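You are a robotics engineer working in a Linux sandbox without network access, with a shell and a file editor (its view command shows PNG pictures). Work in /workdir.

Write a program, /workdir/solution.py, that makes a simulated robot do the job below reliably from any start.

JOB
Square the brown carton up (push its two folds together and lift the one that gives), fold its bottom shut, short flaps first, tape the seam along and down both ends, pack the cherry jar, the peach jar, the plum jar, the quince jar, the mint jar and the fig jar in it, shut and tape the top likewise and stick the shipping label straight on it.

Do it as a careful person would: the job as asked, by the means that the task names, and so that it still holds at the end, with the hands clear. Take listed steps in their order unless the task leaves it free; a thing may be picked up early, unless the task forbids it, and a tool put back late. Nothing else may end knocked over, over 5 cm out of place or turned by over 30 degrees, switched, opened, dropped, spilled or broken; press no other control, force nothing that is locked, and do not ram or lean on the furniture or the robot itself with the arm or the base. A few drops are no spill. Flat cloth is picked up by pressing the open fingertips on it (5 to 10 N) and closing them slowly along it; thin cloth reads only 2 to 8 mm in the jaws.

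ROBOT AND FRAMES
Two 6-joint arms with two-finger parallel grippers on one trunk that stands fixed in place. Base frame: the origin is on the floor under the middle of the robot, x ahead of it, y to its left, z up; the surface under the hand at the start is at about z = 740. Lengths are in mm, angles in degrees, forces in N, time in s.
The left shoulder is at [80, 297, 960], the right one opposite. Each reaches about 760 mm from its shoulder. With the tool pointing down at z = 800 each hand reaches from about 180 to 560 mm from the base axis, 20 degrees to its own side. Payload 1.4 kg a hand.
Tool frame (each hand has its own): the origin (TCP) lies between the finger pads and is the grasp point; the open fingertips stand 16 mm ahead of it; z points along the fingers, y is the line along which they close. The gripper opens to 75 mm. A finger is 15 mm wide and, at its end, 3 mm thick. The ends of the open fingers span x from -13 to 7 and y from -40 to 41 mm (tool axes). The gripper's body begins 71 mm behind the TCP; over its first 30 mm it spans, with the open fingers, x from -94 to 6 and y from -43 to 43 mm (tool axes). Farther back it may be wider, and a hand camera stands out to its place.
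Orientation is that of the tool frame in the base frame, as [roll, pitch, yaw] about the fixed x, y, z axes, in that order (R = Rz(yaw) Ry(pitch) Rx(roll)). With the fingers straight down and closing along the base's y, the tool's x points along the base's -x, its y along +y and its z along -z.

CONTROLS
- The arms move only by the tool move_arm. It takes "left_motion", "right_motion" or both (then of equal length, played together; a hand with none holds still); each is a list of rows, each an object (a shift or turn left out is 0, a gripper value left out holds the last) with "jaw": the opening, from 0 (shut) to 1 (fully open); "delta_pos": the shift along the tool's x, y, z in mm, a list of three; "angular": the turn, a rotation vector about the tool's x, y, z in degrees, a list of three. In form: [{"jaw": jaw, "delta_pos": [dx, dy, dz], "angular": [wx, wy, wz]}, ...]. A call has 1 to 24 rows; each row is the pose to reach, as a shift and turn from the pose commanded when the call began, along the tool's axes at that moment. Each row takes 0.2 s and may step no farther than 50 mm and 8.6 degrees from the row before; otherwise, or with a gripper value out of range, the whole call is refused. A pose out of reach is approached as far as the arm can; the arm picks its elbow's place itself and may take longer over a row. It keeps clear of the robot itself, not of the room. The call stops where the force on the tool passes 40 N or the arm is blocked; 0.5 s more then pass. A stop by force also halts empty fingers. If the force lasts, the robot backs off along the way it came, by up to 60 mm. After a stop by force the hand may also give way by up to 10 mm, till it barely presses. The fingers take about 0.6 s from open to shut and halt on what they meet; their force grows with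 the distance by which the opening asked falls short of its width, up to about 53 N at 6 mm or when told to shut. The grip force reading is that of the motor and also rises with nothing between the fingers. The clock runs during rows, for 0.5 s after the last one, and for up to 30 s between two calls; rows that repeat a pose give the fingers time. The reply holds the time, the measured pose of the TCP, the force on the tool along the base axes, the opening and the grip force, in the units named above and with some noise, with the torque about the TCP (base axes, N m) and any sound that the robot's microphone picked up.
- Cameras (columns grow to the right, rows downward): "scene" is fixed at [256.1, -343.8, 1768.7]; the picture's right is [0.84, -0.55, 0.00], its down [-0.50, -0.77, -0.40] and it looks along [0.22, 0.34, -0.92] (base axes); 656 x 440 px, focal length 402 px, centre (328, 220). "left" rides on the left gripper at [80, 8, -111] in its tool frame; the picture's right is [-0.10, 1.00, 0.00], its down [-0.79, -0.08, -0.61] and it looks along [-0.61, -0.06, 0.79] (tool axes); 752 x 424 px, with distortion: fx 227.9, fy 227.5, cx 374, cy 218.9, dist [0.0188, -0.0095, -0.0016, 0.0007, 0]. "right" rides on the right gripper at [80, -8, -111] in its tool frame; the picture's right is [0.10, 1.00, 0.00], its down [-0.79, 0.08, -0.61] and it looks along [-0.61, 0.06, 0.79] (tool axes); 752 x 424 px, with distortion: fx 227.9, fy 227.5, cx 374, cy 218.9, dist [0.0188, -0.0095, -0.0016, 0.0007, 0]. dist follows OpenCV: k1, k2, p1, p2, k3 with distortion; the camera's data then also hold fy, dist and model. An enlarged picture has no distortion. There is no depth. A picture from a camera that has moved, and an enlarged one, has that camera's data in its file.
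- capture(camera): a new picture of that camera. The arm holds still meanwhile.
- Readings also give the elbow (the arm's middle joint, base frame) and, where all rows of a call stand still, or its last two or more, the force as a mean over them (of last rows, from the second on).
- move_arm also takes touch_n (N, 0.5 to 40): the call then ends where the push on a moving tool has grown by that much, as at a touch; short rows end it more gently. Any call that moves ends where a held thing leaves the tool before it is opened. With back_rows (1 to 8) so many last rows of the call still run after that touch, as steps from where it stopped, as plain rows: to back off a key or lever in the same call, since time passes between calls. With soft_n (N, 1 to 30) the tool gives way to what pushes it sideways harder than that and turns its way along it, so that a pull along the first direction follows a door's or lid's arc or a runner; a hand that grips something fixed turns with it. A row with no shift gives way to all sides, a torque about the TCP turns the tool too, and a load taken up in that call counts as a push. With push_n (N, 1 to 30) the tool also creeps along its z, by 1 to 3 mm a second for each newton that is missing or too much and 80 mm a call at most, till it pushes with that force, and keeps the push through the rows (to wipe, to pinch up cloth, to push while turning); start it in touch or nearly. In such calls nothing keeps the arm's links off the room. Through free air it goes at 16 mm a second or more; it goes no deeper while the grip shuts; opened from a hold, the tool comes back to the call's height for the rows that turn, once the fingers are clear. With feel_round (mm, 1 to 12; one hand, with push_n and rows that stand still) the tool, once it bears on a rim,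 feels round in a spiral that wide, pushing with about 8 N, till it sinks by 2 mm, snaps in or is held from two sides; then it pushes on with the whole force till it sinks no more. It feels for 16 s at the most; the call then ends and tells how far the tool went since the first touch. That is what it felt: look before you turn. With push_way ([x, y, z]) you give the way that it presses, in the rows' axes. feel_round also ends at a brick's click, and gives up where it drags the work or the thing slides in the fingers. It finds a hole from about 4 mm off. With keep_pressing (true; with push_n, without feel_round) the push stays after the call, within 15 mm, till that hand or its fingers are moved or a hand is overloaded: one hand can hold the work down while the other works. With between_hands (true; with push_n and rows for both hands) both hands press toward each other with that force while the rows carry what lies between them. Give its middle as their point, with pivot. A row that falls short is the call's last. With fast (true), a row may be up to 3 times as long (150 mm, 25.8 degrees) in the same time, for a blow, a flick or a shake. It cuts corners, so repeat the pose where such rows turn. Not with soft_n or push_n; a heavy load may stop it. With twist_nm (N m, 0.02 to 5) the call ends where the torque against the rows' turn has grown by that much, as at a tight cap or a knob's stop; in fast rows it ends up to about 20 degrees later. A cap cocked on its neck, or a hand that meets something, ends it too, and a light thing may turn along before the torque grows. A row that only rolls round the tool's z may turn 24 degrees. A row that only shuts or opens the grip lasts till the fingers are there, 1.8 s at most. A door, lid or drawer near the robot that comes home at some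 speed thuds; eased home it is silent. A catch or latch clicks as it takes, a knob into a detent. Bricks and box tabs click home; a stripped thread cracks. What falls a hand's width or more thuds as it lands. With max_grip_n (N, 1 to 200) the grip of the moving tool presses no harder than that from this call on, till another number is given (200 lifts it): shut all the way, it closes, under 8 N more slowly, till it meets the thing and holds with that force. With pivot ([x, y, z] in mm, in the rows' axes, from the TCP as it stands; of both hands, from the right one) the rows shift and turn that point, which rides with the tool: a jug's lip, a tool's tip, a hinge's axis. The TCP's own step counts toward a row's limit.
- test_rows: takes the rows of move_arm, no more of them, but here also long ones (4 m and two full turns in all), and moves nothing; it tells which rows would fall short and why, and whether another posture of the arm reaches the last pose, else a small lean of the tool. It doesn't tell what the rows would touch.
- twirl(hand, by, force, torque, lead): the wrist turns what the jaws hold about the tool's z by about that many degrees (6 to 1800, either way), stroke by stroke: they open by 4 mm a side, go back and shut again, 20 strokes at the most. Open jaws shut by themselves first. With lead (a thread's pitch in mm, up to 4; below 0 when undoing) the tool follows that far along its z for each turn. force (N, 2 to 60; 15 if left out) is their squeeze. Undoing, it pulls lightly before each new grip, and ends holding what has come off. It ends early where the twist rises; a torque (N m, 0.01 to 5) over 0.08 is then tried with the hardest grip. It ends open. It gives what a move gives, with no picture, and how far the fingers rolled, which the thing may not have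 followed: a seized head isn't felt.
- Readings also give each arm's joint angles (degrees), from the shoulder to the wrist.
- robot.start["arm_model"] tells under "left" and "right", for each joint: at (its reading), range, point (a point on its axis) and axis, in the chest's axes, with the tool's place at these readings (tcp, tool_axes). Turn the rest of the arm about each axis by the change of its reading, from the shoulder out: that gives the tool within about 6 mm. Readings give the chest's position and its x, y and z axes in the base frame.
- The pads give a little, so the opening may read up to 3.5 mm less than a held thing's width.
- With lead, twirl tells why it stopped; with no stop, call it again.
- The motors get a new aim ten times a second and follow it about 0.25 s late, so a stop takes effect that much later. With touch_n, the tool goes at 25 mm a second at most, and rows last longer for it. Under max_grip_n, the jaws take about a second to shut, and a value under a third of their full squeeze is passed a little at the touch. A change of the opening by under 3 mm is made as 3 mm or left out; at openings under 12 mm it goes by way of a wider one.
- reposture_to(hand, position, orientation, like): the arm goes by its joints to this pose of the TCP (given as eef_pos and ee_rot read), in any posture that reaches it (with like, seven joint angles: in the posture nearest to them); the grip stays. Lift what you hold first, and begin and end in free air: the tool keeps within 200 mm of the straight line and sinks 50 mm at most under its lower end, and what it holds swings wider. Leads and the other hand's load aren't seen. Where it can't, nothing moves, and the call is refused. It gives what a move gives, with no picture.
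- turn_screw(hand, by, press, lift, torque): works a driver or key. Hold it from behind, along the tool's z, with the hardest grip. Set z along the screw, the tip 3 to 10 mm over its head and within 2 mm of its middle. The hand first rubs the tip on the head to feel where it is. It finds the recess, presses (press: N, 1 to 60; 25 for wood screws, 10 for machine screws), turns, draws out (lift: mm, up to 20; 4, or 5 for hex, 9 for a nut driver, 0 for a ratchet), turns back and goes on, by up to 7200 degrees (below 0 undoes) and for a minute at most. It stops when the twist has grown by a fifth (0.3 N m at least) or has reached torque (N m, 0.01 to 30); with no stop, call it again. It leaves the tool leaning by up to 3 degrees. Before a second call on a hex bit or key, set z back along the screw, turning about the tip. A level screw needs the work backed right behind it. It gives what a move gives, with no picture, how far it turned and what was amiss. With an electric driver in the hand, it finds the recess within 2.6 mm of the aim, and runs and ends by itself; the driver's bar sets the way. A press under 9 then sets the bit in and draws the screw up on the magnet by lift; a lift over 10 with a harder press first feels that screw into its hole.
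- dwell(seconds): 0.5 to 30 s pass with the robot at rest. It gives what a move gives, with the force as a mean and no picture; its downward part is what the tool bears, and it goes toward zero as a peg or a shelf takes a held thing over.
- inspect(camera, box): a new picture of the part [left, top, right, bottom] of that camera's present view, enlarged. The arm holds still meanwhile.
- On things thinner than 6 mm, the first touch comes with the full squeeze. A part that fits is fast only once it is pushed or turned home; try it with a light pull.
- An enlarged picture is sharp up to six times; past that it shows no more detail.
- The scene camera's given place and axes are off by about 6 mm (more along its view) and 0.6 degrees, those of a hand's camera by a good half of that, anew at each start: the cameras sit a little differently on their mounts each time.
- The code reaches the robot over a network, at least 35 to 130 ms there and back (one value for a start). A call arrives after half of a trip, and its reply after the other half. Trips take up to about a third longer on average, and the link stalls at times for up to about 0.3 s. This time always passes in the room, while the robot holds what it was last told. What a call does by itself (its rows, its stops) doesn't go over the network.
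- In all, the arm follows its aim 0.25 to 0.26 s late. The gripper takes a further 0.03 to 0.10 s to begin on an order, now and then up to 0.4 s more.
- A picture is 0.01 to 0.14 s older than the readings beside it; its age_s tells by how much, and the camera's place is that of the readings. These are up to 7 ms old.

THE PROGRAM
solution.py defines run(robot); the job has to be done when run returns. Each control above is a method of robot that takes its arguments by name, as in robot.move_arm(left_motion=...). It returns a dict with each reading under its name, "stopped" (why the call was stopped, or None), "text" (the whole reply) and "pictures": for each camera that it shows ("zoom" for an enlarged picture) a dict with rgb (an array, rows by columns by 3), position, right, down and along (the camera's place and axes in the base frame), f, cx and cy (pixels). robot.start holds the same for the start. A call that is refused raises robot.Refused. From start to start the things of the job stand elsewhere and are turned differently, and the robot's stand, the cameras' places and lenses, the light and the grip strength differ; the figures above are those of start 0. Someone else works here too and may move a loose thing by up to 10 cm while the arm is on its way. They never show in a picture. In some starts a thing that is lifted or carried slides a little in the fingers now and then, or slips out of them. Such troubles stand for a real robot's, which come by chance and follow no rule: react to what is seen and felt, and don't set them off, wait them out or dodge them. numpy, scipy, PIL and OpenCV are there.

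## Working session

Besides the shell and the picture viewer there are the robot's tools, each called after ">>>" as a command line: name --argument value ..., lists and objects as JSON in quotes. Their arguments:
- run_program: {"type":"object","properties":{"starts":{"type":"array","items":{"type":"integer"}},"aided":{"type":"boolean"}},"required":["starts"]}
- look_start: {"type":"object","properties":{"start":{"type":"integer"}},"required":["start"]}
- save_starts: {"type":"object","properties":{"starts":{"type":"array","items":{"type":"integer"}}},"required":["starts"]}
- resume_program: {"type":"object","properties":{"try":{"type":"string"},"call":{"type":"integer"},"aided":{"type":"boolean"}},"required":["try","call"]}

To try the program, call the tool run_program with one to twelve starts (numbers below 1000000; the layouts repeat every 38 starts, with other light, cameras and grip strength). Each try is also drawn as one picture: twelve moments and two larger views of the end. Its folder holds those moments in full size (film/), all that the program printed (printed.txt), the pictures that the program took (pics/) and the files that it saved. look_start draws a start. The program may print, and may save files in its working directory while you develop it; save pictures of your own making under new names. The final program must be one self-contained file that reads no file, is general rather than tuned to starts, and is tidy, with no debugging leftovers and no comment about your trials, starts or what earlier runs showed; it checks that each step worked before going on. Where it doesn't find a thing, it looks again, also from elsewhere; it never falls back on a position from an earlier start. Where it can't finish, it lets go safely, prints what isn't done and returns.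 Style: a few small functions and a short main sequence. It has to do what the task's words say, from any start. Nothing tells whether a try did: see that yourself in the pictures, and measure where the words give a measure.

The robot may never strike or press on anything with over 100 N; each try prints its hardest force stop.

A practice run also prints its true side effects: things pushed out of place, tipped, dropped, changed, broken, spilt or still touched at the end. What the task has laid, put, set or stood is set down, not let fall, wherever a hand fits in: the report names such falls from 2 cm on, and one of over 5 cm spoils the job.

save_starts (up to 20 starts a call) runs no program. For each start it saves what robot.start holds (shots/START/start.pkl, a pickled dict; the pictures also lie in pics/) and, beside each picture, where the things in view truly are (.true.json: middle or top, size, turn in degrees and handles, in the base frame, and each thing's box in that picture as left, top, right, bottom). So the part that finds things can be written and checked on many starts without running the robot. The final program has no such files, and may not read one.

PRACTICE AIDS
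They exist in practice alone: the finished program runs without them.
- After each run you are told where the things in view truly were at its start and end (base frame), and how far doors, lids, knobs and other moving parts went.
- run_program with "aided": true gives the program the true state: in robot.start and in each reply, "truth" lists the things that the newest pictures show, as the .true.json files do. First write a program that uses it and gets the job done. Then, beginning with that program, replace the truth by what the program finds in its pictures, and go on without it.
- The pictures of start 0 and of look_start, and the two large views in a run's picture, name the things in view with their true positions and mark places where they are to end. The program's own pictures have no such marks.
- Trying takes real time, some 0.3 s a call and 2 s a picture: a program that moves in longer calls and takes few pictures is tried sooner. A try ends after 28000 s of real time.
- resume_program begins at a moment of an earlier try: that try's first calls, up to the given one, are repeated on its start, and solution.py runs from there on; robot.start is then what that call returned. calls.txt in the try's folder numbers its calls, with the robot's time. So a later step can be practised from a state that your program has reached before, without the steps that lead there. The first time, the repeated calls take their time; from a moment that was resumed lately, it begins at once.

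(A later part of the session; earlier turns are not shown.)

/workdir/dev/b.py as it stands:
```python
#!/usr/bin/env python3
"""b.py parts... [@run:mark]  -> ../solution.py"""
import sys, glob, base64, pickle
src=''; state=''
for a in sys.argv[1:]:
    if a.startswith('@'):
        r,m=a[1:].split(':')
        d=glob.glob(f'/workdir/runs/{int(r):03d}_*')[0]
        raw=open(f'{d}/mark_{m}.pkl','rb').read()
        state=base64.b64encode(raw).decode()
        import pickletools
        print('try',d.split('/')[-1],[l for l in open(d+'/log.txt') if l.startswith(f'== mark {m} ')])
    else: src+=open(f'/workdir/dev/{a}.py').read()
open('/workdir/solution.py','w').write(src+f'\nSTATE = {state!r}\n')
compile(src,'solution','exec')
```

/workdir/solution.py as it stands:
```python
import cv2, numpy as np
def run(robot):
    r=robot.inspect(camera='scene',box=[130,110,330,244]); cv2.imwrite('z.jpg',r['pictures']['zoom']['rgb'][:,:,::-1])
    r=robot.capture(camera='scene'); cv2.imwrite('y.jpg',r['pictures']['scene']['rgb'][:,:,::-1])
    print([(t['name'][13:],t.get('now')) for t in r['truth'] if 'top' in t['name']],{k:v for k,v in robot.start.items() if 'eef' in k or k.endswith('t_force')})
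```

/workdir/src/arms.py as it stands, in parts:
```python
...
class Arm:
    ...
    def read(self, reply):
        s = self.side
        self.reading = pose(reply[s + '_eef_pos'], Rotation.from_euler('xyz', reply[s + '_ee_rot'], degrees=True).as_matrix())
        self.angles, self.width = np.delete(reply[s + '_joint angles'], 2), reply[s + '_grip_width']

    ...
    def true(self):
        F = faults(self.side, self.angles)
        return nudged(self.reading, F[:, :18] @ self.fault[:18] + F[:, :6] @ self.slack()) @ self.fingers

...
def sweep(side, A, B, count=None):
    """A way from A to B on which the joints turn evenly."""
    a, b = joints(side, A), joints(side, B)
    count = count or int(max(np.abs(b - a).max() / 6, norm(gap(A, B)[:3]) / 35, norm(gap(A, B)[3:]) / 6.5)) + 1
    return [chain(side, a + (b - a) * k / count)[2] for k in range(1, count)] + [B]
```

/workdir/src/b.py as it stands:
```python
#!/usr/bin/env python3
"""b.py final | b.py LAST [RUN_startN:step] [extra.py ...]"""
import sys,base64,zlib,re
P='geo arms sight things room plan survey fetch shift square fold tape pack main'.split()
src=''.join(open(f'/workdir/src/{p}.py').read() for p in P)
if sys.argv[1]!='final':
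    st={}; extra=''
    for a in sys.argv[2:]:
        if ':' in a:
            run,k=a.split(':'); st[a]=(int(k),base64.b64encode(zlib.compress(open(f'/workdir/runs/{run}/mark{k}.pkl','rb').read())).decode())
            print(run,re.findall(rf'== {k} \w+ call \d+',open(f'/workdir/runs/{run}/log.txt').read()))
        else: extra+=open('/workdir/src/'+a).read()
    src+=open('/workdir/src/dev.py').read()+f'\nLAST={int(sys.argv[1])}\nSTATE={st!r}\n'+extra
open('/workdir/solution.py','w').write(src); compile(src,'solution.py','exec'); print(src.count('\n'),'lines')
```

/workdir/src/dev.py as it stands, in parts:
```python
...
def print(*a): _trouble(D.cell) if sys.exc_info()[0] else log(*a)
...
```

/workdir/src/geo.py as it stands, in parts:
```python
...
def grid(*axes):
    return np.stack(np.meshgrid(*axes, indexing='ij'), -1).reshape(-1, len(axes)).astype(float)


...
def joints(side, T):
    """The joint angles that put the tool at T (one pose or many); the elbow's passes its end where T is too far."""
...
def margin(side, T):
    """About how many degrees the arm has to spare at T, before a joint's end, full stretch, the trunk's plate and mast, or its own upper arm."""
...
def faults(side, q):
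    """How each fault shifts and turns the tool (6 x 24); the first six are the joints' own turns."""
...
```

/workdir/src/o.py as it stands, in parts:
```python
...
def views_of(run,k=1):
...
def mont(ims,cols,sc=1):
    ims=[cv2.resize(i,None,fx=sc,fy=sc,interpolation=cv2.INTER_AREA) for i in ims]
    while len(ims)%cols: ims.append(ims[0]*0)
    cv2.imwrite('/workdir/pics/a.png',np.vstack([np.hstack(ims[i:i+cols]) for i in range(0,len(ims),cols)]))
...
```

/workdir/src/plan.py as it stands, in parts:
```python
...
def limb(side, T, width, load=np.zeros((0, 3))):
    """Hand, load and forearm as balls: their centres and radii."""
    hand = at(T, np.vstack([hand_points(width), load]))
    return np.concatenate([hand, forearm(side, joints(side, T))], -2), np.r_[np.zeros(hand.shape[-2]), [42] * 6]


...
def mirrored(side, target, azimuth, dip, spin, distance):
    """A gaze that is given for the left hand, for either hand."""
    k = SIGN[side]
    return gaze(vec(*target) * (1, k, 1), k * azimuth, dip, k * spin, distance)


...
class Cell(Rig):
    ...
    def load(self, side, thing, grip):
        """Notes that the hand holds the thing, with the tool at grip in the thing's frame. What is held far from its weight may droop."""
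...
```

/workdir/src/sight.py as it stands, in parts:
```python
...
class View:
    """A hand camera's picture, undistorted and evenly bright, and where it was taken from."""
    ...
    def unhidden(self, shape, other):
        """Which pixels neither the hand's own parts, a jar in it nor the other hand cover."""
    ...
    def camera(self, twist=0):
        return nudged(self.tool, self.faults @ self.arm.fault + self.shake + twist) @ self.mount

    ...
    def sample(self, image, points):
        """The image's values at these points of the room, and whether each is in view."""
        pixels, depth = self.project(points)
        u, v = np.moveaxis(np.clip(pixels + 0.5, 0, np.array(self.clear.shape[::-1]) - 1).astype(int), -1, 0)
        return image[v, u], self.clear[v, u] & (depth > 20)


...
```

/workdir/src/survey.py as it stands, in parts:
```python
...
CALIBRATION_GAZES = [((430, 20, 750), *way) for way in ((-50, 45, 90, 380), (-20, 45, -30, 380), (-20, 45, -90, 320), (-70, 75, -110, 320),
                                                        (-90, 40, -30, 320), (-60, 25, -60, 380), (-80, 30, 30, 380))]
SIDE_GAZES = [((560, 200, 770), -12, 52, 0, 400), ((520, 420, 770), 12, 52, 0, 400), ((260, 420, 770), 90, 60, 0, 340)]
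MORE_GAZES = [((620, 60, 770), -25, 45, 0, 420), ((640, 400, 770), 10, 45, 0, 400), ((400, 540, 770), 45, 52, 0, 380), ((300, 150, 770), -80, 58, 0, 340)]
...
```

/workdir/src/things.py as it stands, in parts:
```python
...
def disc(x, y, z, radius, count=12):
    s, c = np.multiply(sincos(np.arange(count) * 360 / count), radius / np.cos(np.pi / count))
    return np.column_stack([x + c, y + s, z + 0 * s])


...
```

View /workdir/pics/a.png

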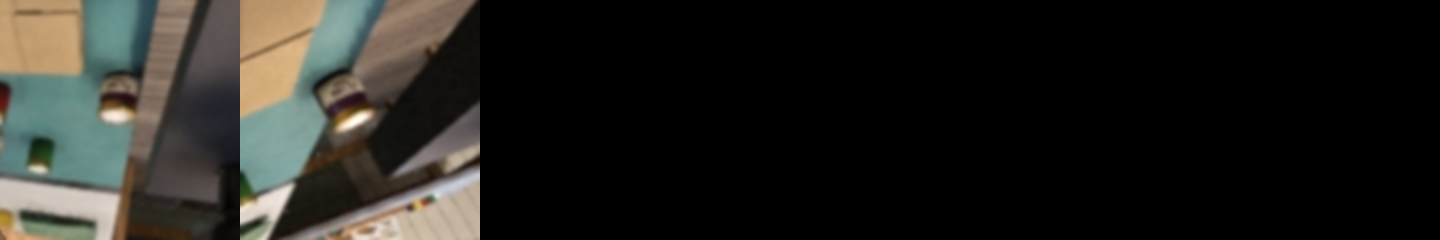

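```bash
cd /workdir/src; cat > /tmp/t4.py <<'E'
from o import *
import o
c,vs=views_of('099_start18',99); v0={s:[v for v in vs if v.arm.side==s][0] for s in SIDES}
def fake(side,T):
    a=Arm.__new__(Arm); a.__dict__.update(c.arm[side].__dict__); a.reading=a.told=T; a.angles=joints(side,T); a.width=0; a.fault=a.fault*0
    ot=c.arm[OTHER[side]]; ot.reading=ot.told=REST[ot.side]; ot.angles=joints(ot.side,ot.reading)
    v=View.__new__(View); v.arm=a; v.faults=faults(side,a.angles); v.shake=np.zeros(6); v.tool=T; v.mount=v0[side].mount; v.lens=v0[side].lens; v.clear=v.unhidden((424,752),ot); v.rgb=v0[side].rgb; return v
xs,ys=np.arange(180,761,40),np.arange(560,-1,-40); sp=grid(xs,ys); tops=np.column_stack([sp,np.full(len(sp),801)])
def cover(vs):
    w=0
    for v in vs:
        ray=v.camera()[:3,3]-tops; w=w+(500*ray[:,2]/norm(ray,axis=1)**2)**2*v.sample(v.rgb,tops[:,None]+21*disc(0,0,0,1))[1].all(1)
    return w.reshape(len(xs),-1)
def show(G):
    w=cover([fake(s,T) for s in SIDES for T in [REST[s]]+[mirrored(s,*g) for g in G]])
    print('    ',' '.join(f'{y:4d}' for y in ys))
    for x,row in zip(xs,w): print(f'{x:4d}',' '.join(f'{a:4.1f}' for a in row))
show(CALIBRATION_GAZES+SIDE_GAZES)
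for g in [((230,300,770),180,60,0,300),((230,300,770),-90,60,0,300),((240,290,770),-90,50,30,340),((230,290,770),90,50,0,340),((230,290,770),60,60,0,340),((230,290,770),90,45,-30,380),((230,320,770),-110,55,0,340),((230,320,770),-120,55,40,340),((230,320,770),120,55,-40,340)]:
    T=mirrored(LEFT,*g); w=cover([fake(LEFT,T)]); print(g,T[:3,3].round(),margin(LEFT,T).round(),w[:3,3:11].round(1).tolist())
import json,glob
J=[(t['centre'][0],t['centre'][1]) for f in glob.glob('/workdir/shots/*/pics/000_scene.true.json')+glob.glob('/workdir/shots/*/*scene.true.json') for t in (lambda d:d if isinstance(d,list) else d['things'])(json.load(open(f))) if 'jar' in t['name']]
J=np.array(J); print(len(J),J.min(0),J.max(0), J[J[:,0]<260].round().tolist())
E
OMP_NUM_THREADS=1 python3 -c "exec(open('/tmp/t4.py').read())"
```

```text
      560  520  480  440  400  360  320  280  240  200  160  120   80   40    0
 180  0.6  0.8  1.1  1.5  1.9  2.4  0.1  0.1  0.2  4.9  4.3  4.7  1.6  1.8  1.8
 220  0.0  0.9  1.2  1.6  2.1  2.6  3.2  0.1  7.8 10.7 13.3 13.7  4.2  2.0  2.0
 260  0.0  0.1  1.2  1.6  2.1  2.7  3.3  1.9 10.3 12.9 12.9 12.9 12.4  2.3  2.2
 300  0.1  0.1  1.2  1.6  2.1  2.7  3.2  3.3 12.5 12.0 17.1 18.5 15.3 11.4  6.8
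 340  0.1  0.9  1.2  1.6  2.0  2.5  5.1 10.8 13.7 14.6 17.0 16.1 16.1 12.0 10.6
 380  1.9  2.4  3.0  1.4  2.4  3.6  8.7  6.8  6.6  9.9 12.6 14.2 16.1 17.7 17.5
 420  1.7  2.1  2.5  3.5  4.4  5.0  7.8  6.5  6.7 12.9 13.7 16.5 14.3 15.6 15.3
 460  1.4  1.7  2.4  3.1  3.6  5.1  7.6  6.8  7.2  8.9 15.2 14.3  9.9 13.2 13.0
 500  1.2  1.4  1.8  3.5  4.1  5.2  4.7  3.9  4.3  4.9  9.9  8.4  8.7  7.8 11.3
 540  1.5  1.8  2.1  2.8  2.7  3.3  3.8  2.9  3.3  7.8  7.0  6.7  6.0  6.8  8.4
 580  1.2  1.4  1.7  1.9  2.3  2.7  2.9  2.3  2.8  5.8  5.3  5.0  5.1  6.6  6.7
 620  1.0  1.2  1.4  1.1  1.3  2.1  1.9  1.8  2.4  2.5  3.9  4.0  4.0  5.0  4.8
 660  0.8  1.0  0.8  0.9  1.0  1.6  1.4  1.5  1.9  2.1  2.7  2.6  3.0  3.9  3.7
 700  0.7  0.8  0.7  0.7  0.8  1.1  1.1  1.3  1.6  1.3  1.5  2.0  2.0  2.9  2.9
 740  0.6  0.5  0.5  0.6  0.6  0.6  0.9  1.2  1.3  1.2  1.2  1.6  1.5  1.7  2.3
((230, 300, 770), 180, 60, 0, 300) [274. 300. 943.] -62.0 [[1.0, 1.2, 1.4, 0.0, 1.5, 1.4, 1.3, 1.1], [1.3, 1.6, 1.9, 2.1, 2.1, 2.0, 1.8, 1.4], [1.7, 2.1, 2.6, 2.9, 2.9, 2.7, 2.3, 1.9]]
((230, 300, 770), -90, 60, 0, 300) [230. 344. 943.] 12.0 [[0.0, 0.0, 3.2, 2.5, 1.8, 1.3, 0.0, 0.0], [0.0, 0.0, 3.5, 2.7, 2.0, 0.0, 0.0, 0.0], [0.0, 0.0, 3.5, 2.7, 2.0, 1.4, 0.0, 0.0]]
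((240, 290, 770), -90, 50, 30, 340) [216. 394. 959.] -52.0 [[3.4, 2.8, 2.1, 1.6, 1.1, 0.0, 0.0, 0.0], [0.0, 3.1, 2.3, 1.7, 1.2, 0.9, 0.6, 0.4], [0.0, 3.2, 2.4, 1.7, 1.2, 0.9, 0.6, 0.4]]
((230, 290, 770), 90, 50, 0, 340) [230. 191. 964.] -14.0 [[0.4, 0.5, 0.7, 1.0, 1.4, 1.9, 2.6, 0.0], [0.0, 0.0, 0.7, 1.0, 1.4, 2.0, 2.7, 0.0], [0.0, 0.0, 0.7, 1.0, 1.4, 1.9, 2.6, 0.0]]
((230, 290, 770), 60, 60, 0, 340) [198. 235. 978.] 6.0 [[0.7, 0.9, 1.3, 1.7, 2.2, 2.7, 3.2, 0.0], [0.7, 0.9, 1.2, 1.5, 2.0, 2.4, 2.8, 0.0], [0.6, 0.0, 0.0, 1.3, 1.7, 2.0, 2.3, 2.4]]
((230, 290, 770), 90, 45, -30, 380) [206. 141. 978.] -56.0 [[0.0, 0.0, 0.5, 0.6, 0.9, 1.2, 1.7, 2.3], [0.0, 0.0, 0.5, 0.6, 0.9, 1.3, 1.8, 2.4], [0.3, 0.3, 0.5, 0.6, 0.9, 1.2, 1.7, 2.3]]
((230, 320, 770), -110, 55, 0, 340) [258. 397. 972.] -23.0 [[2.4, 2.0, 1.6, 1.3, 1.0, 0.0, 0.0, 0.0], [2.9, 2.5, 2.0, 1.5, 1.1, 0.8, 0.0, 0.0], [0.0, 2.8, 2.2, 1.7, 1.2, 0.9, 0.7, 0.5]]
((230, 320, 770), -120, 55, 40, 340) [249. 415. 965.] -35.0 [[2.1, 1.8, 1.6, 1.3, 1.0, 0.8, 0.6, 0.4], [2.6, 2.3, 1.9, 1.5, 1.2, 0.9, 0.7, 0.5], [3.2, 2.8, 2.3, 1.8, 1.3, 1.0, 0.7, 0.5]]
((230, 320, 770), 120, 55, -40, 340) [249. 225. 965.] -43.0 [[0.5, 0.7, 0.9, 1.2, 1.5, 1.9, 2.1, 2.3], [0.6, 0.8, 1.1, 1.4, 1.9, 2.3, 2.7, 3.0], [0.6, 0.9, 1.2, 1.7, 2.2, 2.8, 3.3, 3.6]]
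228 [ 218. -120.] [733. 539.] [[219.0, 383.0], [228.0, 360.0], [244.0, 246.0], [254.0, 262.0], [218.0, 285.0], [247.0, 313.0], [250.0, 207.0], [244.0, 355.0]]
```

```bash
cd /workdir/src; ./e <<'E'
sub('survey.py','SIDE_GAZES = [((560, 200, 770)','SIDE_GAZES = [((230, 300, 770), -90, 60, 0, 300), ((560, 200, 770)')
E
cat > /tmp/t5.py <<'E'
from o import *
for G in (CALIBRATION_GAZES+SIDE_GAZES,MORE_GAZES):
    P=[REST[LEFT]]+[mirrored(LEFT,*g) for g in G]+[REST[LEFT]]
    for a,b in zip(P,P[1:]):
        p=np.array(sweep(LEFT,a,b)); print(len(p),margin(LEFT,p).min().round(),limb(LEFT,p,0)[0][...,2].min().round(),end=' | ')
    print()
E
OMP_NUM_THREADS=1 python3 -c "exec(open('/tmp/t5.py').read())"; cat tape.py; grep -n "def check_gun" -B3 -A28 *.py | grep -v "^dry\|^dev" | cut -d- -f3- | head -0
```

```text
12 18.0 913.0 | 22 6.0 907.0 | 10 9.0 871.0 | 17 12.0 873.0 | 18 13.0 889.0 | 10 21.0 865.0 | 16 22.0 859.0 | 8 12.0 896.0 | 18 13.0 932.0 | 5 27.0 997.0 | 13 14.0 961.0 | 25 11.0 964.0 | 
9 18.0 993.0 | 7 35.0 979.0 | 6 29.0 981.0 | 20 20.0 958.0 | 4 16.0 984.0 | 


# ---------------------------------------------------------------- taping

ROLLER, TOP = vec(104.5, -60, 29), 47.7


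def gun_at(x, z, slope, y=0):
    """The gun upright over the seam, with its roller's middle here and its handle rising by slope toward the robot."""
    s, c = sincos(slope)
    return held((x, y, z), frame(-Y, vec(c, 0, -s)), ROLLER)


def astride(bend):
    """The open fingers on both long flaps at this bend: pose and opening."""
    point = flap_point(2, bend, 0, 53)
    return held((-47, 0, point[2]), rot(Y, -28) @ DOWN, (0, 0, 16)), 2 * point[1]


BESIDE_SEAM = touching((-80, 62, TOP), rot(X, -30) @ rot(Y, -25) @ DOWN @ rot(Z, 10))
TAPE_WAY = [gun_at(*stop) for stop in ((148, 90, 85), (145, -10, 85), (127, 72, 83), (-105, 63, 75), (-113, 63, 55), (-128, 63, 48),
                                       (-136, 30, 44), (-128.5, -10, 44), (-145, 35, 58))]
TAPE_NEEDS = [(RIGHT, G @ WORK_GRIP) for G in TAPE_WAY] + [(BOTH, (BESIDE_SEAM, G @ WORK_GRIP)) for G in TAPE_WAY[4:6]]
TAPE_NEEDS += [(LEFT, T) for T in (astride(90)[0], raised(astride(50)[0], 30), BESIDE_SEAM, raised(BESIDE_SEAM, 30))]
TAPE_BODY = np.vstack([at(G, Gun().outline()) for G in TAPE_WAY[:3]])


def press_seam(cell, F):
    first = min(cell.room.carton.state[[4, 6]].min(), 60)
    T, opening = astride(first)
    cell.travel(LEFT, raised(F @ T, 30), jaw=opening)
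    confirm(cell)
    for bend in np.linspace(first, 90, 4):
        T, opening = astride(bend)
        cell.go(LEFT, F @ T, jaw=opening, push=-0.5 * max(bend - 45, 0) * Z, step=6)


def roll(cell, F, *stops, push=(0, 0), step=6):
    """Takes the roller through these stops. Returns whether tape was heard to come off the roll."""
    cell.heard = ''
    cell.go(RIGHT, *[F @ gun_at(*stop) @ cell.arm[RIGHT].grip for stop in stops], push=F[:3, :3] @ (push[0], 0, push[1]), step=step)
    return 'rip' in cell.heard


def tape_end(cell, F, x, slope, first, last):
    """Rolls on the end wall at x from one height to another, and again harder if no tape comes."""
    way = -np.sign(x)
    for force in (7, 10):
        roll(cell, F, (x - 10 * way, first, slope))
        roll(cell, F, (x, first, slope), step=4)
        roll(cell, F, *[(x, first, slope)] * 2, push=(force * way, 0))
        if roll(cell, F, (x, last, slope), push=(force * way, 0)):
            return roll(cell, F, (x, last, slope), (x - 8 * way, last, slope))
        roll(cell, F, (x - 10 * way, last, slope))
    raise Trouble('the tape does not stick to the end')


def draw_tape(cell, F):
    """Rolls up the far end, along the seam and down the near end; the left hand makes way once the roller holds the flaps."""
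    roll(cell, F, (148, 90, 85), (145, 0, 85), step=25)
    tape_end(cell, F, 128, 85, -10, 34)
    roll(cell, F, (134, 72, 83), (104, 70, 83), (98, 64, 83))
    roll(cell, F, (96, 63, 83), (96, 62, 83), push=(0, -12))
    cell.lift(25, LEFT)
    cell.go(LEFT, raised(F @ BESIDE_SEAM, 30), jaw=0)
    cell.press({LEFT: F @ BESIDE_SEAM}, {LEFT: -18 * Z})
    if not roll(cell, F, (60, 62, 82), (20, 62, 80), (-20, 62, 78), (-60, 62, 76), (-102, 62, 75), push=(0, -11), step=10):
        raise Trouble('the tape does not stick to the seam')
    roll(cell, F, (-110, 64, 55), (-128, 65, 48), (-138, 50, 44), step=8)
    tape_end(cell, F, -128, 44, 32, -10)
    roll(cell, F, (-145, 35, 58), (-140, 70, 75), (-100, 100, 82), (-40, 130, 82, -50), step=12)
    cell.room.carton.state[4:8] = 90


def tape_seam(cell):
    if cell.room.carton.state[[4, 6]].min() < 89:
        F = bring(cell, TAPE_NEEDS, TAPE_BODY, 0.5)
        take_gun(cell, [WORK_GRIP])
        cell.travel(RIGHT, F @ gun_at(140, 130, 80, -110) @ cell.arm[RIGHT].grip)
        press_seam(cell, F)
        seen = check_gun(cell)
        planned, spare = [margin(RIGHT, F @ TAPE_WAY @ grip).min() for grip in (WORK_GRIP, cell.arm[RIGHT].grip)]
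        if not seen or spare < min(planned - 4, 0):
            raise Trouble('the gun has slipped in the fingers')
        cell.arm[RIGHT].spot = at(inv(cell.arm[RIGHT].grip), ROLLER)
        draw_tape(cell, F)
        cell.lift(40, LEFT)
        cell.rest(LEFT)
        put(cell, RIGHT, cell.room.gun_park)
    check_flaps(cell, (0, 2), 52, 15)
```

```bash
cd /workdir/src; cat fetch.py; grep -n -B1 -A3 "slipped in the" /workdir/runs/099_start1[01]/log.txt | cut -c1-230; sed -n 75,94p things.py
```

```text
# ---------------------------------------------------------------- picking up and putting down

def locate(cell, side, thing):
    """Finds a thing anew from where the hand is, else from elsewhere."""
    for distance in (None, 330, 420):
        view = cell.look(side, vec(*thing.state[:2], TABLE + 40), distance) if distance else cell.view(side)
        if cell.room.renew([view], thing):
            return
    raise Trouble(f'the {thing.name} was not found')


def seek_jar(cell, side, jar):
    """Finds a jar that may have been moved or knocked over."""
    views = cell.look_round(side, jar.state, 290)
    spot, score = cell.room.likeliest_lid(views, jar.state[:2] + spread((200, 200), (3, 3)), [jar])
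    if score > 0.45:
        jar.state, jar.lying = vec(*spot, 0), False
    elif cell.room.find_fallen(views, jar, 200, 90):
        jar.state, jar.moves = max(jar.state, jar.state + 180 * Z, key=lambda state: lid_end(views, state)), 0
    else:
        raise Trouble('a jar was not found')


def take(cell, side, thing, choose):
    """Picks a thing up with the grip that choose gives for its present place. Returns the tool's pose in the thing's frame."""
    arm = cell.arm[side]
    arm.missed = thing
    for _ in range(4):
        T = choose()
        cell.travel(side, raised(T, 70), jaw=thing.opening)
        grip = inv(thing.pose()) @ T
        locate(cell, side, thing)
        if norm(gap(cell.goal(side), raised(thing.pose() @ grip, 70))[:3]) < 12:
            T = thing.pose() @ grip
            cell.go(side, raised(T, 40), T, step=14, hold=1)
            grip = grip @ nudged(np.eye(4), gap(np.eye(4), inv(T) @ arm.true()) * (1, 0, 1, 0, 1, 0))
            if abs(cell.grip(side, 0) - thing.width) > 6:
                raise Trouble(f'the {thing.name} is not in the fingers')
            cell.load(side, thing, grip)
            arm.missed = None
            cell.go(side, raised(T, 12), step=8)
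            return grip
    raise Trouble(f'the {thing.name} does not keep still')


def check_gun(cell):
    """Finds out how the gun has shifted in the fingers. Returns whether it could be seen."""
    arm, view = cell.arm[RIGHT], cell.view(RIGHT)
    gun, states = HeldGun(arm.true(), arm.grip), spread((20, 0, 0, 36), (2, 1, 1, 2))
    borne, shown = contrast([view], gun, np.array([gun.pose(state) for state in states]) @ inv(gun.pose()), (2, 4))
    gun.state = states[(borne / (shown + 20)).argmax()]
    change, _, support = refine(view, gun, np.diag(np.r_[5, 3, 2, 6, np.zeros(48)] ** 2), reaches=(14, 10, 6, 4, 3, 2, 2))
    cell.fit = gun.state + change[:4], support
    if support > 0.6:
        cell.room.lifted.remove(arm.thing)
        cell.load(RIGHT, arm.thing, inv(gun.pose(gun.state + change[:4])) @ gun.tool)
    return support > 0.6


def put(cell, side, place):
    """Sets what the hand holds down at this x, y and yaw."""
    arm = cell.arm[side]
    cell.travel(side, raised(arm.thing.pose(place) @ arm.grip, 70))
    if arm.thing is cell.room.gun:
        check_gun(cell)
    T = arm.thing.pose(place) @ arm.grip
    if isinstance(arm.thing, Jar) and cell.touch_down(side, T, (62, 56, 50)) > 56:
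        cell.room.kept.append(solid((0, 0, 0), (0, 0, LID), 0, placed(*place)))
        raise Trouble('something stands where the jar is to go')
    cell.go(side, raised(T, 12), step=10)
    cell.go(side, raised(T, -1), step=5, hold=1)
    cell.release(side, place, arm.thing.opening)
    cell.go(side, raised(T, 70), step=18)


def follow_jars(cell, side):
    """Looks whether the jars on the table are still where they are thought to be."""
    jars = [jar for jar in cell.room.jars if jar not in cell.room.lifted]
    if jars:
        views = cell.look_round(side, np.mean([jar.state for jar in jars], 0), 380)
        for jar in jars:
            cell.room.renew(views, jar, True)


def jar_grips(side, spot, leans):
    azimuth = bearing(spot[:2] - SHOULDER[side][:2])
    ways = [(lean, yaw) for lean in leans for yaw in (range(-105, 106, 15) if lean == 0 else (-25, 0, 25))]
    return [pose((*spot[:2], TABLE + 55 - lean / 8), rot(Z, azimuth + yaw) @ rot(Y, -lean) @ DOWN) for lean, yaw in ways], np.array(ways)


# Grips across a lying jar; with the first three it can be stood up.
ACROSS = np.array([pose((-3, 0, 44), rot(Z, 180 * (lean < 0)) @ rot(Y, -lean) @ DOWN) for lean in (55, -45, 45, 90, -90, 70, -70, 110, -110, 130, -130)])


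def jar_grip(cell, side, jar, leans=(0, 15, 30, 40, 50, 57, 64)):
    """The best grip on a jar, upright if that can be, and its ease."""
    grips, ways = jar_grips(side, jar.state, leans)
    grips, costs = (jar.pose() @ ACROSS, 6 * (np.arange(len(ACROSS)) > 2)) if jar.lying else (grips, ways[:, 0] / 10 + np.abs(ways[:, 1]) / 100)
    best, ease = cell.easiest(side, [[T, raised(T, 70)] for T in grips], [jar], 68, costs, 9)
    return grips[best], ease


def astray(spots, spare=0):
    """How far jars at these spots are from the store left of the work, where the left hand can take them from above."""
    reach = norm(spots[..., :2] - SHOULDER[LEFT][:2], axis=-1)
    return np.maximum(315 + 2 * spare - spots[..., 1], 0) / 3 + np.maximum(reach + spare - 445, 0)


def store_jar(cell, side):
    """Stands the jar in this hand in the store, or as far toward it as the hand can. One that this grip cannot stand up is laid where the next grip can."""
    jar, grip = cell.arm[side].thing, cell.arm[side].grip
    jar.lying &= grip[2, 2] > -0.48
    L = inv(placed(0, 0, 0)) @ jar.pose((0, 0, 0))
    needs = [(side, raised(L @ T, h)) for T in [grip] + [ACROSS[int(grip[1, 1] < 0)]] * int(jar.lying) for h in (0, 70)]
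    spots = grid(np.arange(240, 640, 15), np.arange(-100, 600 if side == LEFT else 140, 15), range(-90, 91, 15))
    spots[:, 2] -= bearing(grip[:3, 1]) - 90
    spots[:, 2] += bearing((spots - SHOULDER[side]).T)
    costs = astray(spots, 15) / 8 - np.minimum(spots[:, 1], 540) / 150 - spots[:, 0] / 300
    place, ease = cell.best_place(spots, TABLE, needs, at(L, np.vstack([disc(0, 0, 30, 27), np.outer((5, 30, 56), Z)])), [jar], disc(0, 0, 0, 25), costs, 68, 9)
    put(cell, side, place if ease > 2 or margin(side, jar.pose() @ grip) < 0 else jar.state)
    jar.moves += 1


def move_jar(cell, jars):
    """Stores the handiest of these jars."""
    eases = {(side, jar): min(jar_grip(cell, side, jar)[1], 7) - 5 * (side == RIGHT) - 3 * jar.moves + astray(jar.state) / 500 for side in SIDES for jar in jars}
    side, jar = max(eases, key=eases.get)
    cell.rest(OTHER[side])
    take(cell, side, jar, lambda: jar_grip(cell, side, jar)[0])
    store_jar(cell, side)


def clear_jars(cell):
    """Stores the jars that lie, stand in the way of the work or stand too far off to be packed."""
    while strays := [jar for jar in cell.room.jars if jar.moves < 3 and (jar.lying or astray(jar.state) > 0 or jar_grip(cell, LEFT, jar, (0,))[1] < 1)]:
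        move_jar(cell, strays)


# The gun is moved with the hand's camera toward its butt, but can only be worked with the camera toward its roller.
CARRY_GRIPS = [pose((-120 + 0.9 * lean, -27, 23), rot(Y, -lean) @ DOWN) for lean in (30, 20, 10, 0)]
WORK_GRIP = pose((-75.5, -27, 25), rot(Y, -21) @ DOWN @ rot(Z, 180))


def gun_grip(cell, grips, *places):
    """The one of these grips that best suits where the gun lies and these other places, and its ease."""
    options = [[raised(G @ grip, h) for G in (cell.room.gun.pose(), *places) for h in (0, 70)] for grip in grips]
    best, ease = cell.easiest(RIGHT, options, [cell.room.gun], 55, np.arange(len(grips)) / 2, 8)
    return options[best][0], ease


def take_gun(cell, grips, *places):
    return take(cell, RIGHT, cell.room.gun, lambda: gun_grip(cell, grips, *places)[0])


def shove_gun(cell):
    """Pushes the gun off from the robot by its roll."""
    gun = cell.room.gun
    way = [gun.pose() @ held((x, 4, z), rot(Z, 90) @ DOWN) for x, z in ((-68, 90), (-68, 25), (-5, 25), (-25, 25), (-25, 90))]
    cell.travel(RIGHT, way[0], jaw=0)
    cell.go(RIGHT, *way[1:], step=10)
    gun.state[:2] = at(gun.pose(), 45 * X)[:2]
    locate(cell, RIGHT, gun)


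def gun_park(cell, grips):
    """A place for the gun off to the right that suits these grips and the working grip."""
    gun, spots = cell.room.gun, grid(np.arange(200, 620, 15), np.arange(-660, -150, 15), range(-180, 180, 10))
    costs = np.maximum(at(frames(spots), gun.outline())[..., 1].max(1) + 400, 0) / 15
    needs = [(RIGHT, raised(grip, h)) for grip in grips + [WORK_GRIP] for h in (0, 70)]
    return cell.best_place(spots, TABLE, needs, gun.outline(), [gun], disc(0, 0, 0, 60), costs, 55, 12)[0]


def park_gun(cell):
    """Lays the gun out of the way, turned so that it can be taken for work."""
    if margin(RIGHT, cell.room.gun.pose() @ CARRY_GRIPS[-1]) < 0 and cell.room.gun.state[0] < 420:
        shove_gun(cell)
    grip = take_gun(cell, CARRY_GRIPS)
    cell.room.gun_park = gun_park(cell, [grip])
    put(cell, RIGHT, cell.room.gun_park)
    cell.rest(RIGHT)


def return_gun(cell):
    """Lays the gun back where it was, or as near there as the hand gets."""
    places = cell.room.gun_home.state + np.outer((0, 12, 24, 32), X)
    place = places[np.minimum(margin(RIGHT, frames(places) @ np.array(CARRY_GRIPS)[:, None]).max(0), 2).argmax()]
    take_gun(cell, CARRY_GRIPS, placed(*place))
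    put(cell, RIGHT, place)
    cell.rest()
/workdir/runs/099_start10/log.txt-29- gun in hand [1.4 -1.9 1.1 -2.8] 0.6 rest pitch 0.9 [-135 -34 32]
/workdir/runs/099_start10/log.txt:30:TROUBLE 1 the gun has slipped in the fingers tape_seam:1888
/workdir/runs/099_start10/log.txt-31- [295] | l [424 -6 910] off [-3 2 -3] P[2 -1 -23] w48.8 | r [515 -197 1176] off [-2 3 2] P[2 1 1] w21.8
/workdir/runs/099_start10/log.txt-32- [296] tr1 est [465 -38 -39 90 52 83 52 83] sup [0.81, 0.87, 0.81] true [466 -30 861] az -39 up -1.00 bbf:90 bw:90 fbf:90 lbf:90 rbf:90 rtf:0 rw:90
/workdir/runs/099_start10/log.txt-33- truth {'cherry': [367.0, 487.0, 770.0], 'peach': [457.0, 467.0, 770.0], 'plum': [288.0, 545.0, 770.0], 'mint': [405.0, 532.0, 770.0], 'fig': [350.0, 586.0, 770.0], 'label': [539.0, -483.0, 815
--
/workdir/runs/099_start11/log.txt-27- gun in hand [1.7 -1 0.8 -0.5] 0.56 rest pitch 0.2 [-131 -21 36]
/workdir/runs/099_start11/log.txt:28:TROUBLE 1 the gun has slipped in the fingers tape_seam:1888
/workdir/runs/099_start11/log.txt-29- [270] | l [431 3 907] off [-4 2 -6] P[1 -0 -21] w47.2 | r [526 -190 1179] off [-1 0 4] P[2 3 -1] w21.8
/workdir/runs/099_start11/log.txt-30- [271] tr1 est [474 -29 -38 88 52 83 52 83] sup [0.83, 0.86, 0.92] true [474 -31 861] az -39 up -1.00 bbf:90 bw:91 fbf:90 lbf:90 rbf:90 rw:89
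/workdir/runs/099_start11/log.txt-31- truth {'cherry': [330.0, 453.0, 770.0], 'peach': [455.0, 477.0, 770.0], 'plum': [336.0, 544.0, 770.0], 'quince': [370.0, 343.0, 770.0], 'mint': [412.0, 544.0, 770.0], 'fig': [481.0, 374.0, 770
--
/workdir/runs/099_start11/log.txt-35- gun in hand [1.3 0.1 0.7 -0.5] 0.52 rest pitch 0.6 [-131 -22 36]
/workdir/runs/099_start11/log.txt:36:TROUBLE 2 the gun has slipped in the fingers tape_seam:1888
/workdir/runs/099_start11/log.txt-37- [306] | l [428 5 908] off [-4 2 -6] P[1 -0 -20] w47.2 | r [522 -190 1177] off [-2 -1 3] P[2 3 -0] w21.8
/workdir/runs/099_start11/log.txt-38- [307] tr2 est [471 -27 -38 88 52 83 52 83] sup [0.82, 0.86, 0.96] true [473 -32 861] az -39 up -1.00 bbf:90 bw:91 fbf:90 lbf:90 rbf:90 rw:89
/workdir/runs/099_start11/log.txt-39- truth {'cherry': [330.0, 453.0, 770.0], 'peach': [455.0, 477.0, 770.0], 'plum': [336.0, 544.0, 770.0], 'quince': [370.0, 343.0, 770.0], 'mint': [412.0, 544.0, 770.0], 'fig': [481.0, 374.0, 770


class Gun(Thing):
    """The tape gun on its side: origin under the hub of the roll, x from the handle toward the roller."""
    name, colour, shape = 'tape gun', 'red', [*Hub.shape, *corners((-188, -37.3, 14.5), (-59.5, -16.7, 43))[BOX_SIDES]]
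    weight, centre, width, opening = 4.5, (-2.5, -12, 29), 21.5, 55
    parts = [solid((0, 0, 0), (0, 0, 58), 52), solid((-188, -38, 10), (-50, -16, 43)), solid((40, -75, 0), (120, -20, 56))]


class HeldGun(Gun):
    """The gun in the jaws. Its state is how far it has slid along its own axes, and turned about the jaws."""
    shape = [disc(0, 0, 54, 38, 36)]

    def __init__(self, tool, grip):
        super().__init__((0, 0, 0, 0))
        self.tool, self.grip = tool, grip

    def pose(self, state=None):
        *slide, pitch = self.state if state is None else state
        return self.tool @ inv(self.grip) @ held(self.grip[:3, 3] + slide, rot(Y, pitch), self.grip[:3, 3])
```

```bash
cd /workdir/src; grep -h "gun in hand" /workdir/runs/09[69]_*/log.txt | awk '{print $4,$5,$6,$7,$8}' | tr '\n' ';' | cut -c1-2500; cat > /tmp/t6.py <<'E'
from o import *
ims=[]
for r in ('099_start11/v1_3','099_start11/v2_3','099_start10/v1_3'):
    im=cv2.imread(f'/workdir/runs/{r}.jpg'); ims.append(im)
mont(ims,2,1)
E
python3 -c "exec(open('/tmp/t6.py').read())"
```

```text
[14 0 0 10] 0.0;[-0.1 -3.3 0.9 -0.3] 0.92;[0.2 -1.1 0.4 -0.6] 0.8;[1.8 -2.6 0.8 -0.4] 0.84;[-1.5 -1 0.2 -0.2] 0.88;[1.9 -3.2 0.9 -0.6] 0.84;[-14.1 -0.1 -0.1 -2.5] 0.12;[-6.6 -1.8 -2.3 1.4] 0.16;[4 0 0 10] 0.0;[0.2 -1.1 0.5 -0.3] 0.72;[1.7 -1.1 0.6 -0.4] 0.84;[2.7 -0.5 0.6 -2.4] 0.68;[1.3 -2.4 0.8 0.1] 0.8;[20 -0.2 -0.1 -1.9] 0.12;[3.6 -2.4 -2.3 -1.7] 0.32;[4.8 -2.5 0 1.5] 0.84;[2 0 0 20] 0.0;[-8 0 0 22] 0.0;[0.7 -1.8 0.6 0.9] 0.76;[10.9 -1.7 0.6 3.5] 0.64;[2 0 0 12] 0.0;[1.4 -1.9 1.1 -2.8] 0.6;[1.6 -1.8 0.6 -2.9] 0.68;[-1.2 -0.9 1 -2.1] 0.68;[-0.1 -0.6 1.1 1.1] 0.76;[0.1 -1.6 0.7 -2.3] 0.72;[-0.6 -0.8 0.9 1.7] 0.76;[-14 -0.4 0 -3.9] 0.12;[15.9 0 -0.2 1.5] 0.12;[1.7 -1 0.8 -0.5] 0.56;[4 -2.1 1 -1.1] 0.68;[1.3 0.1 0.7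 -0.5] 0.52;[4.2 -1.3 0.8 -1.5] 0.68;[1.4 -0.3 0.3 -0.8] 0.64;[2.6 -1.7 0.7 -0.7] 0.72;[-20 0 0 24] 0.0;[0.4 -1.2 0.9 0.8] 0.64;[0.4 -1.1 0.5 0.5] 0.68;[1.1 -1.1 0.8 -0.5] 0.68;[1.2 -1.4 0.5 0.9] 0.68;[0.5 -1.2 0.6 -0.9] 0.68;[0.5 -1.3 0.7 0.9] 0.72;[-1.7 -1 0.7 -0.6] 0.68;[0.4 -1.8 0.7 1.1] 0.68;[0.9 -1.7 0.8 -0.2] 0.68;[-4 0 0 34] 0.0;[-1 -1 -0.7 2.3] 0.88;[2.2 -0.4 -0.1 -1.1] 0.88;[1.4 -0.9 -0 0.9] 0.76;[2 -0.5 0.2 -0.7] 0.76;[-6 0 0 36] 0.0;[-20 -0.1 -0.1 -2.4] 0.12;[0.9 -1 0.4 -0.1] 0.64;[2.4 -0.5 0.7 0 ];[-1 -1 0.5 0.4] 0.64;[7.8 0.4 0.3 -0.9] 0.72;[3.1 -0 -0.9 10.1] 0.16;[0 0 0 8] 0.0;[1.5 -2.4 -0.1 1.4] 0.8;[-3.2 -2 -0.3 1.6] 0.76;[0.7 0.6 -0.5 -0.2] 0.8;[-1.5 -1.3 -0.7 2.1] 0.76;[1.6 -1.1 -0.1 -0.4] 0.84;[-12.5 0 -0.5 10.9] 0.12;[13.3 -1.3 -3 -0.8] 0.16;[3.8 -1.8 0.8 -2.2] 0.68;[-0.7 -0.9 0.9 0.2] 0.76;[4.3 -1.6 0.8 -2 ];[-0.2 -1.8 0.9 -0.8] 0.76;[-15.9 0 0.1 1.9] 0.08;
```

View /workdir/pics/a.png

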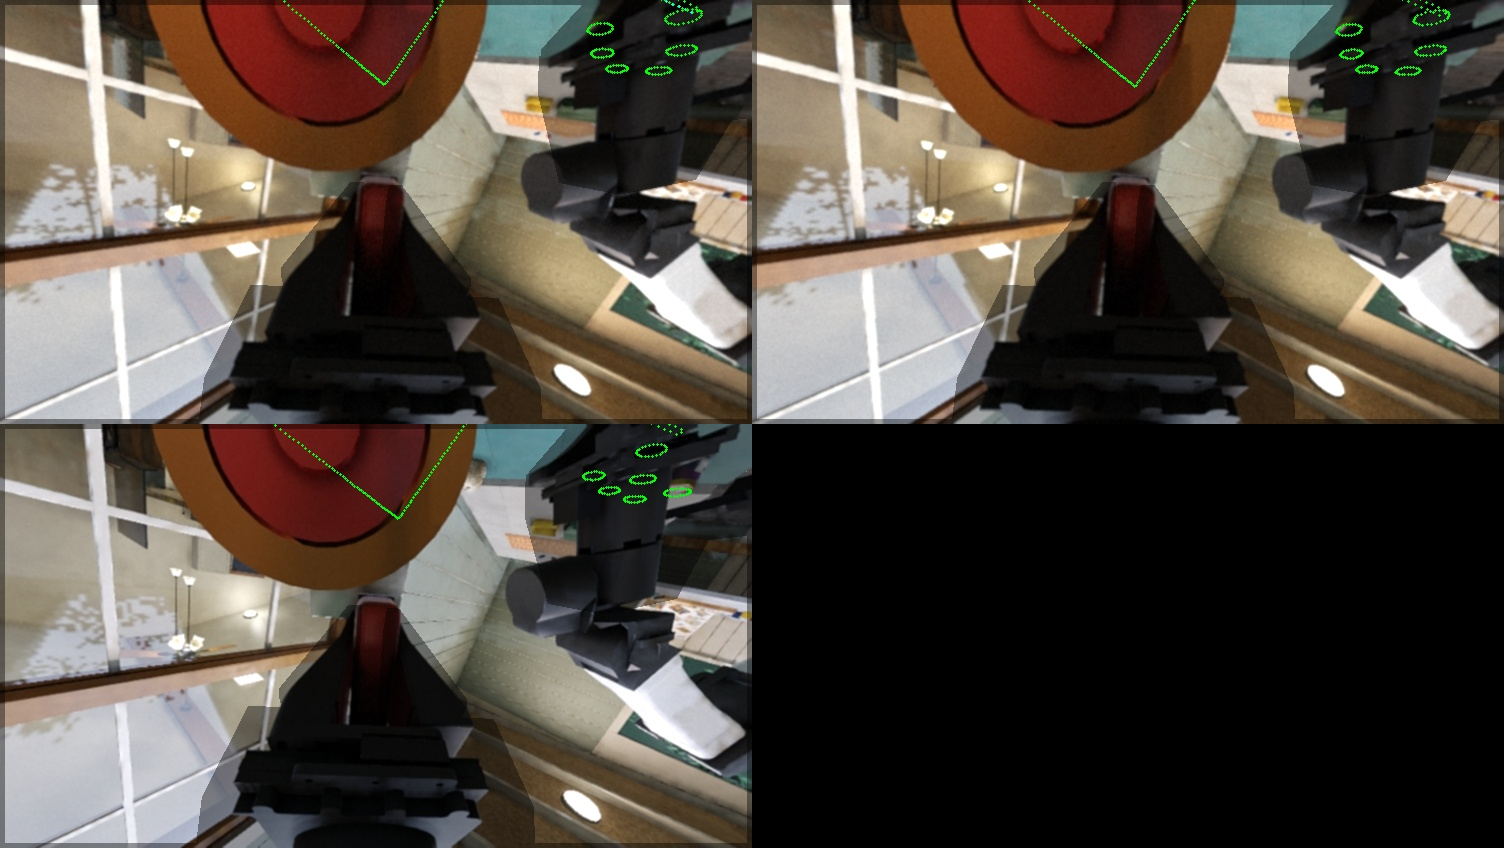

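```bash
cd /workdir/src; ./e <<'E'
sub('things.py','    shape = [disc(0, 0, 54, 38, 36)]','    shape, fewest = [disc(0, 0, 54, 38, 36)], 18')
E
./b.py 13 w.py; cat l2.sh
```

```text
2239 lines
#!/bin/bash
# brief: only troubles, shifts with low ease, tape and gun lines
for d in /workdir/runs/$1*; do echo "#### $(basename $d)"; grep -vE "^ put|^ at .*ease (1[0-9]|[7-9])|likelier.* -[0-9]+$|^ c \[|\] s[0-9]+ est|heard: snap|${2:-^$}" $d/log.txt | sed -E 's/^== ([0-9]+) [a-z_]+ call ([0-9]+).*/=\1@\2/; s/ out of reach, approached as far as the arm can//; s/(bbf|fbf|lbf|rbf|rtf|ftf|btf|ltf):(-?0|90|1|-1)( |$)//g' | awk '/^=/{printf "%s ",$0; next} /^TROUBLE/{n++} n>2 && !/^TROUBLE|^FAILED/{if(!k)next} {print}' | cut -c1-${3:-200}; done
```

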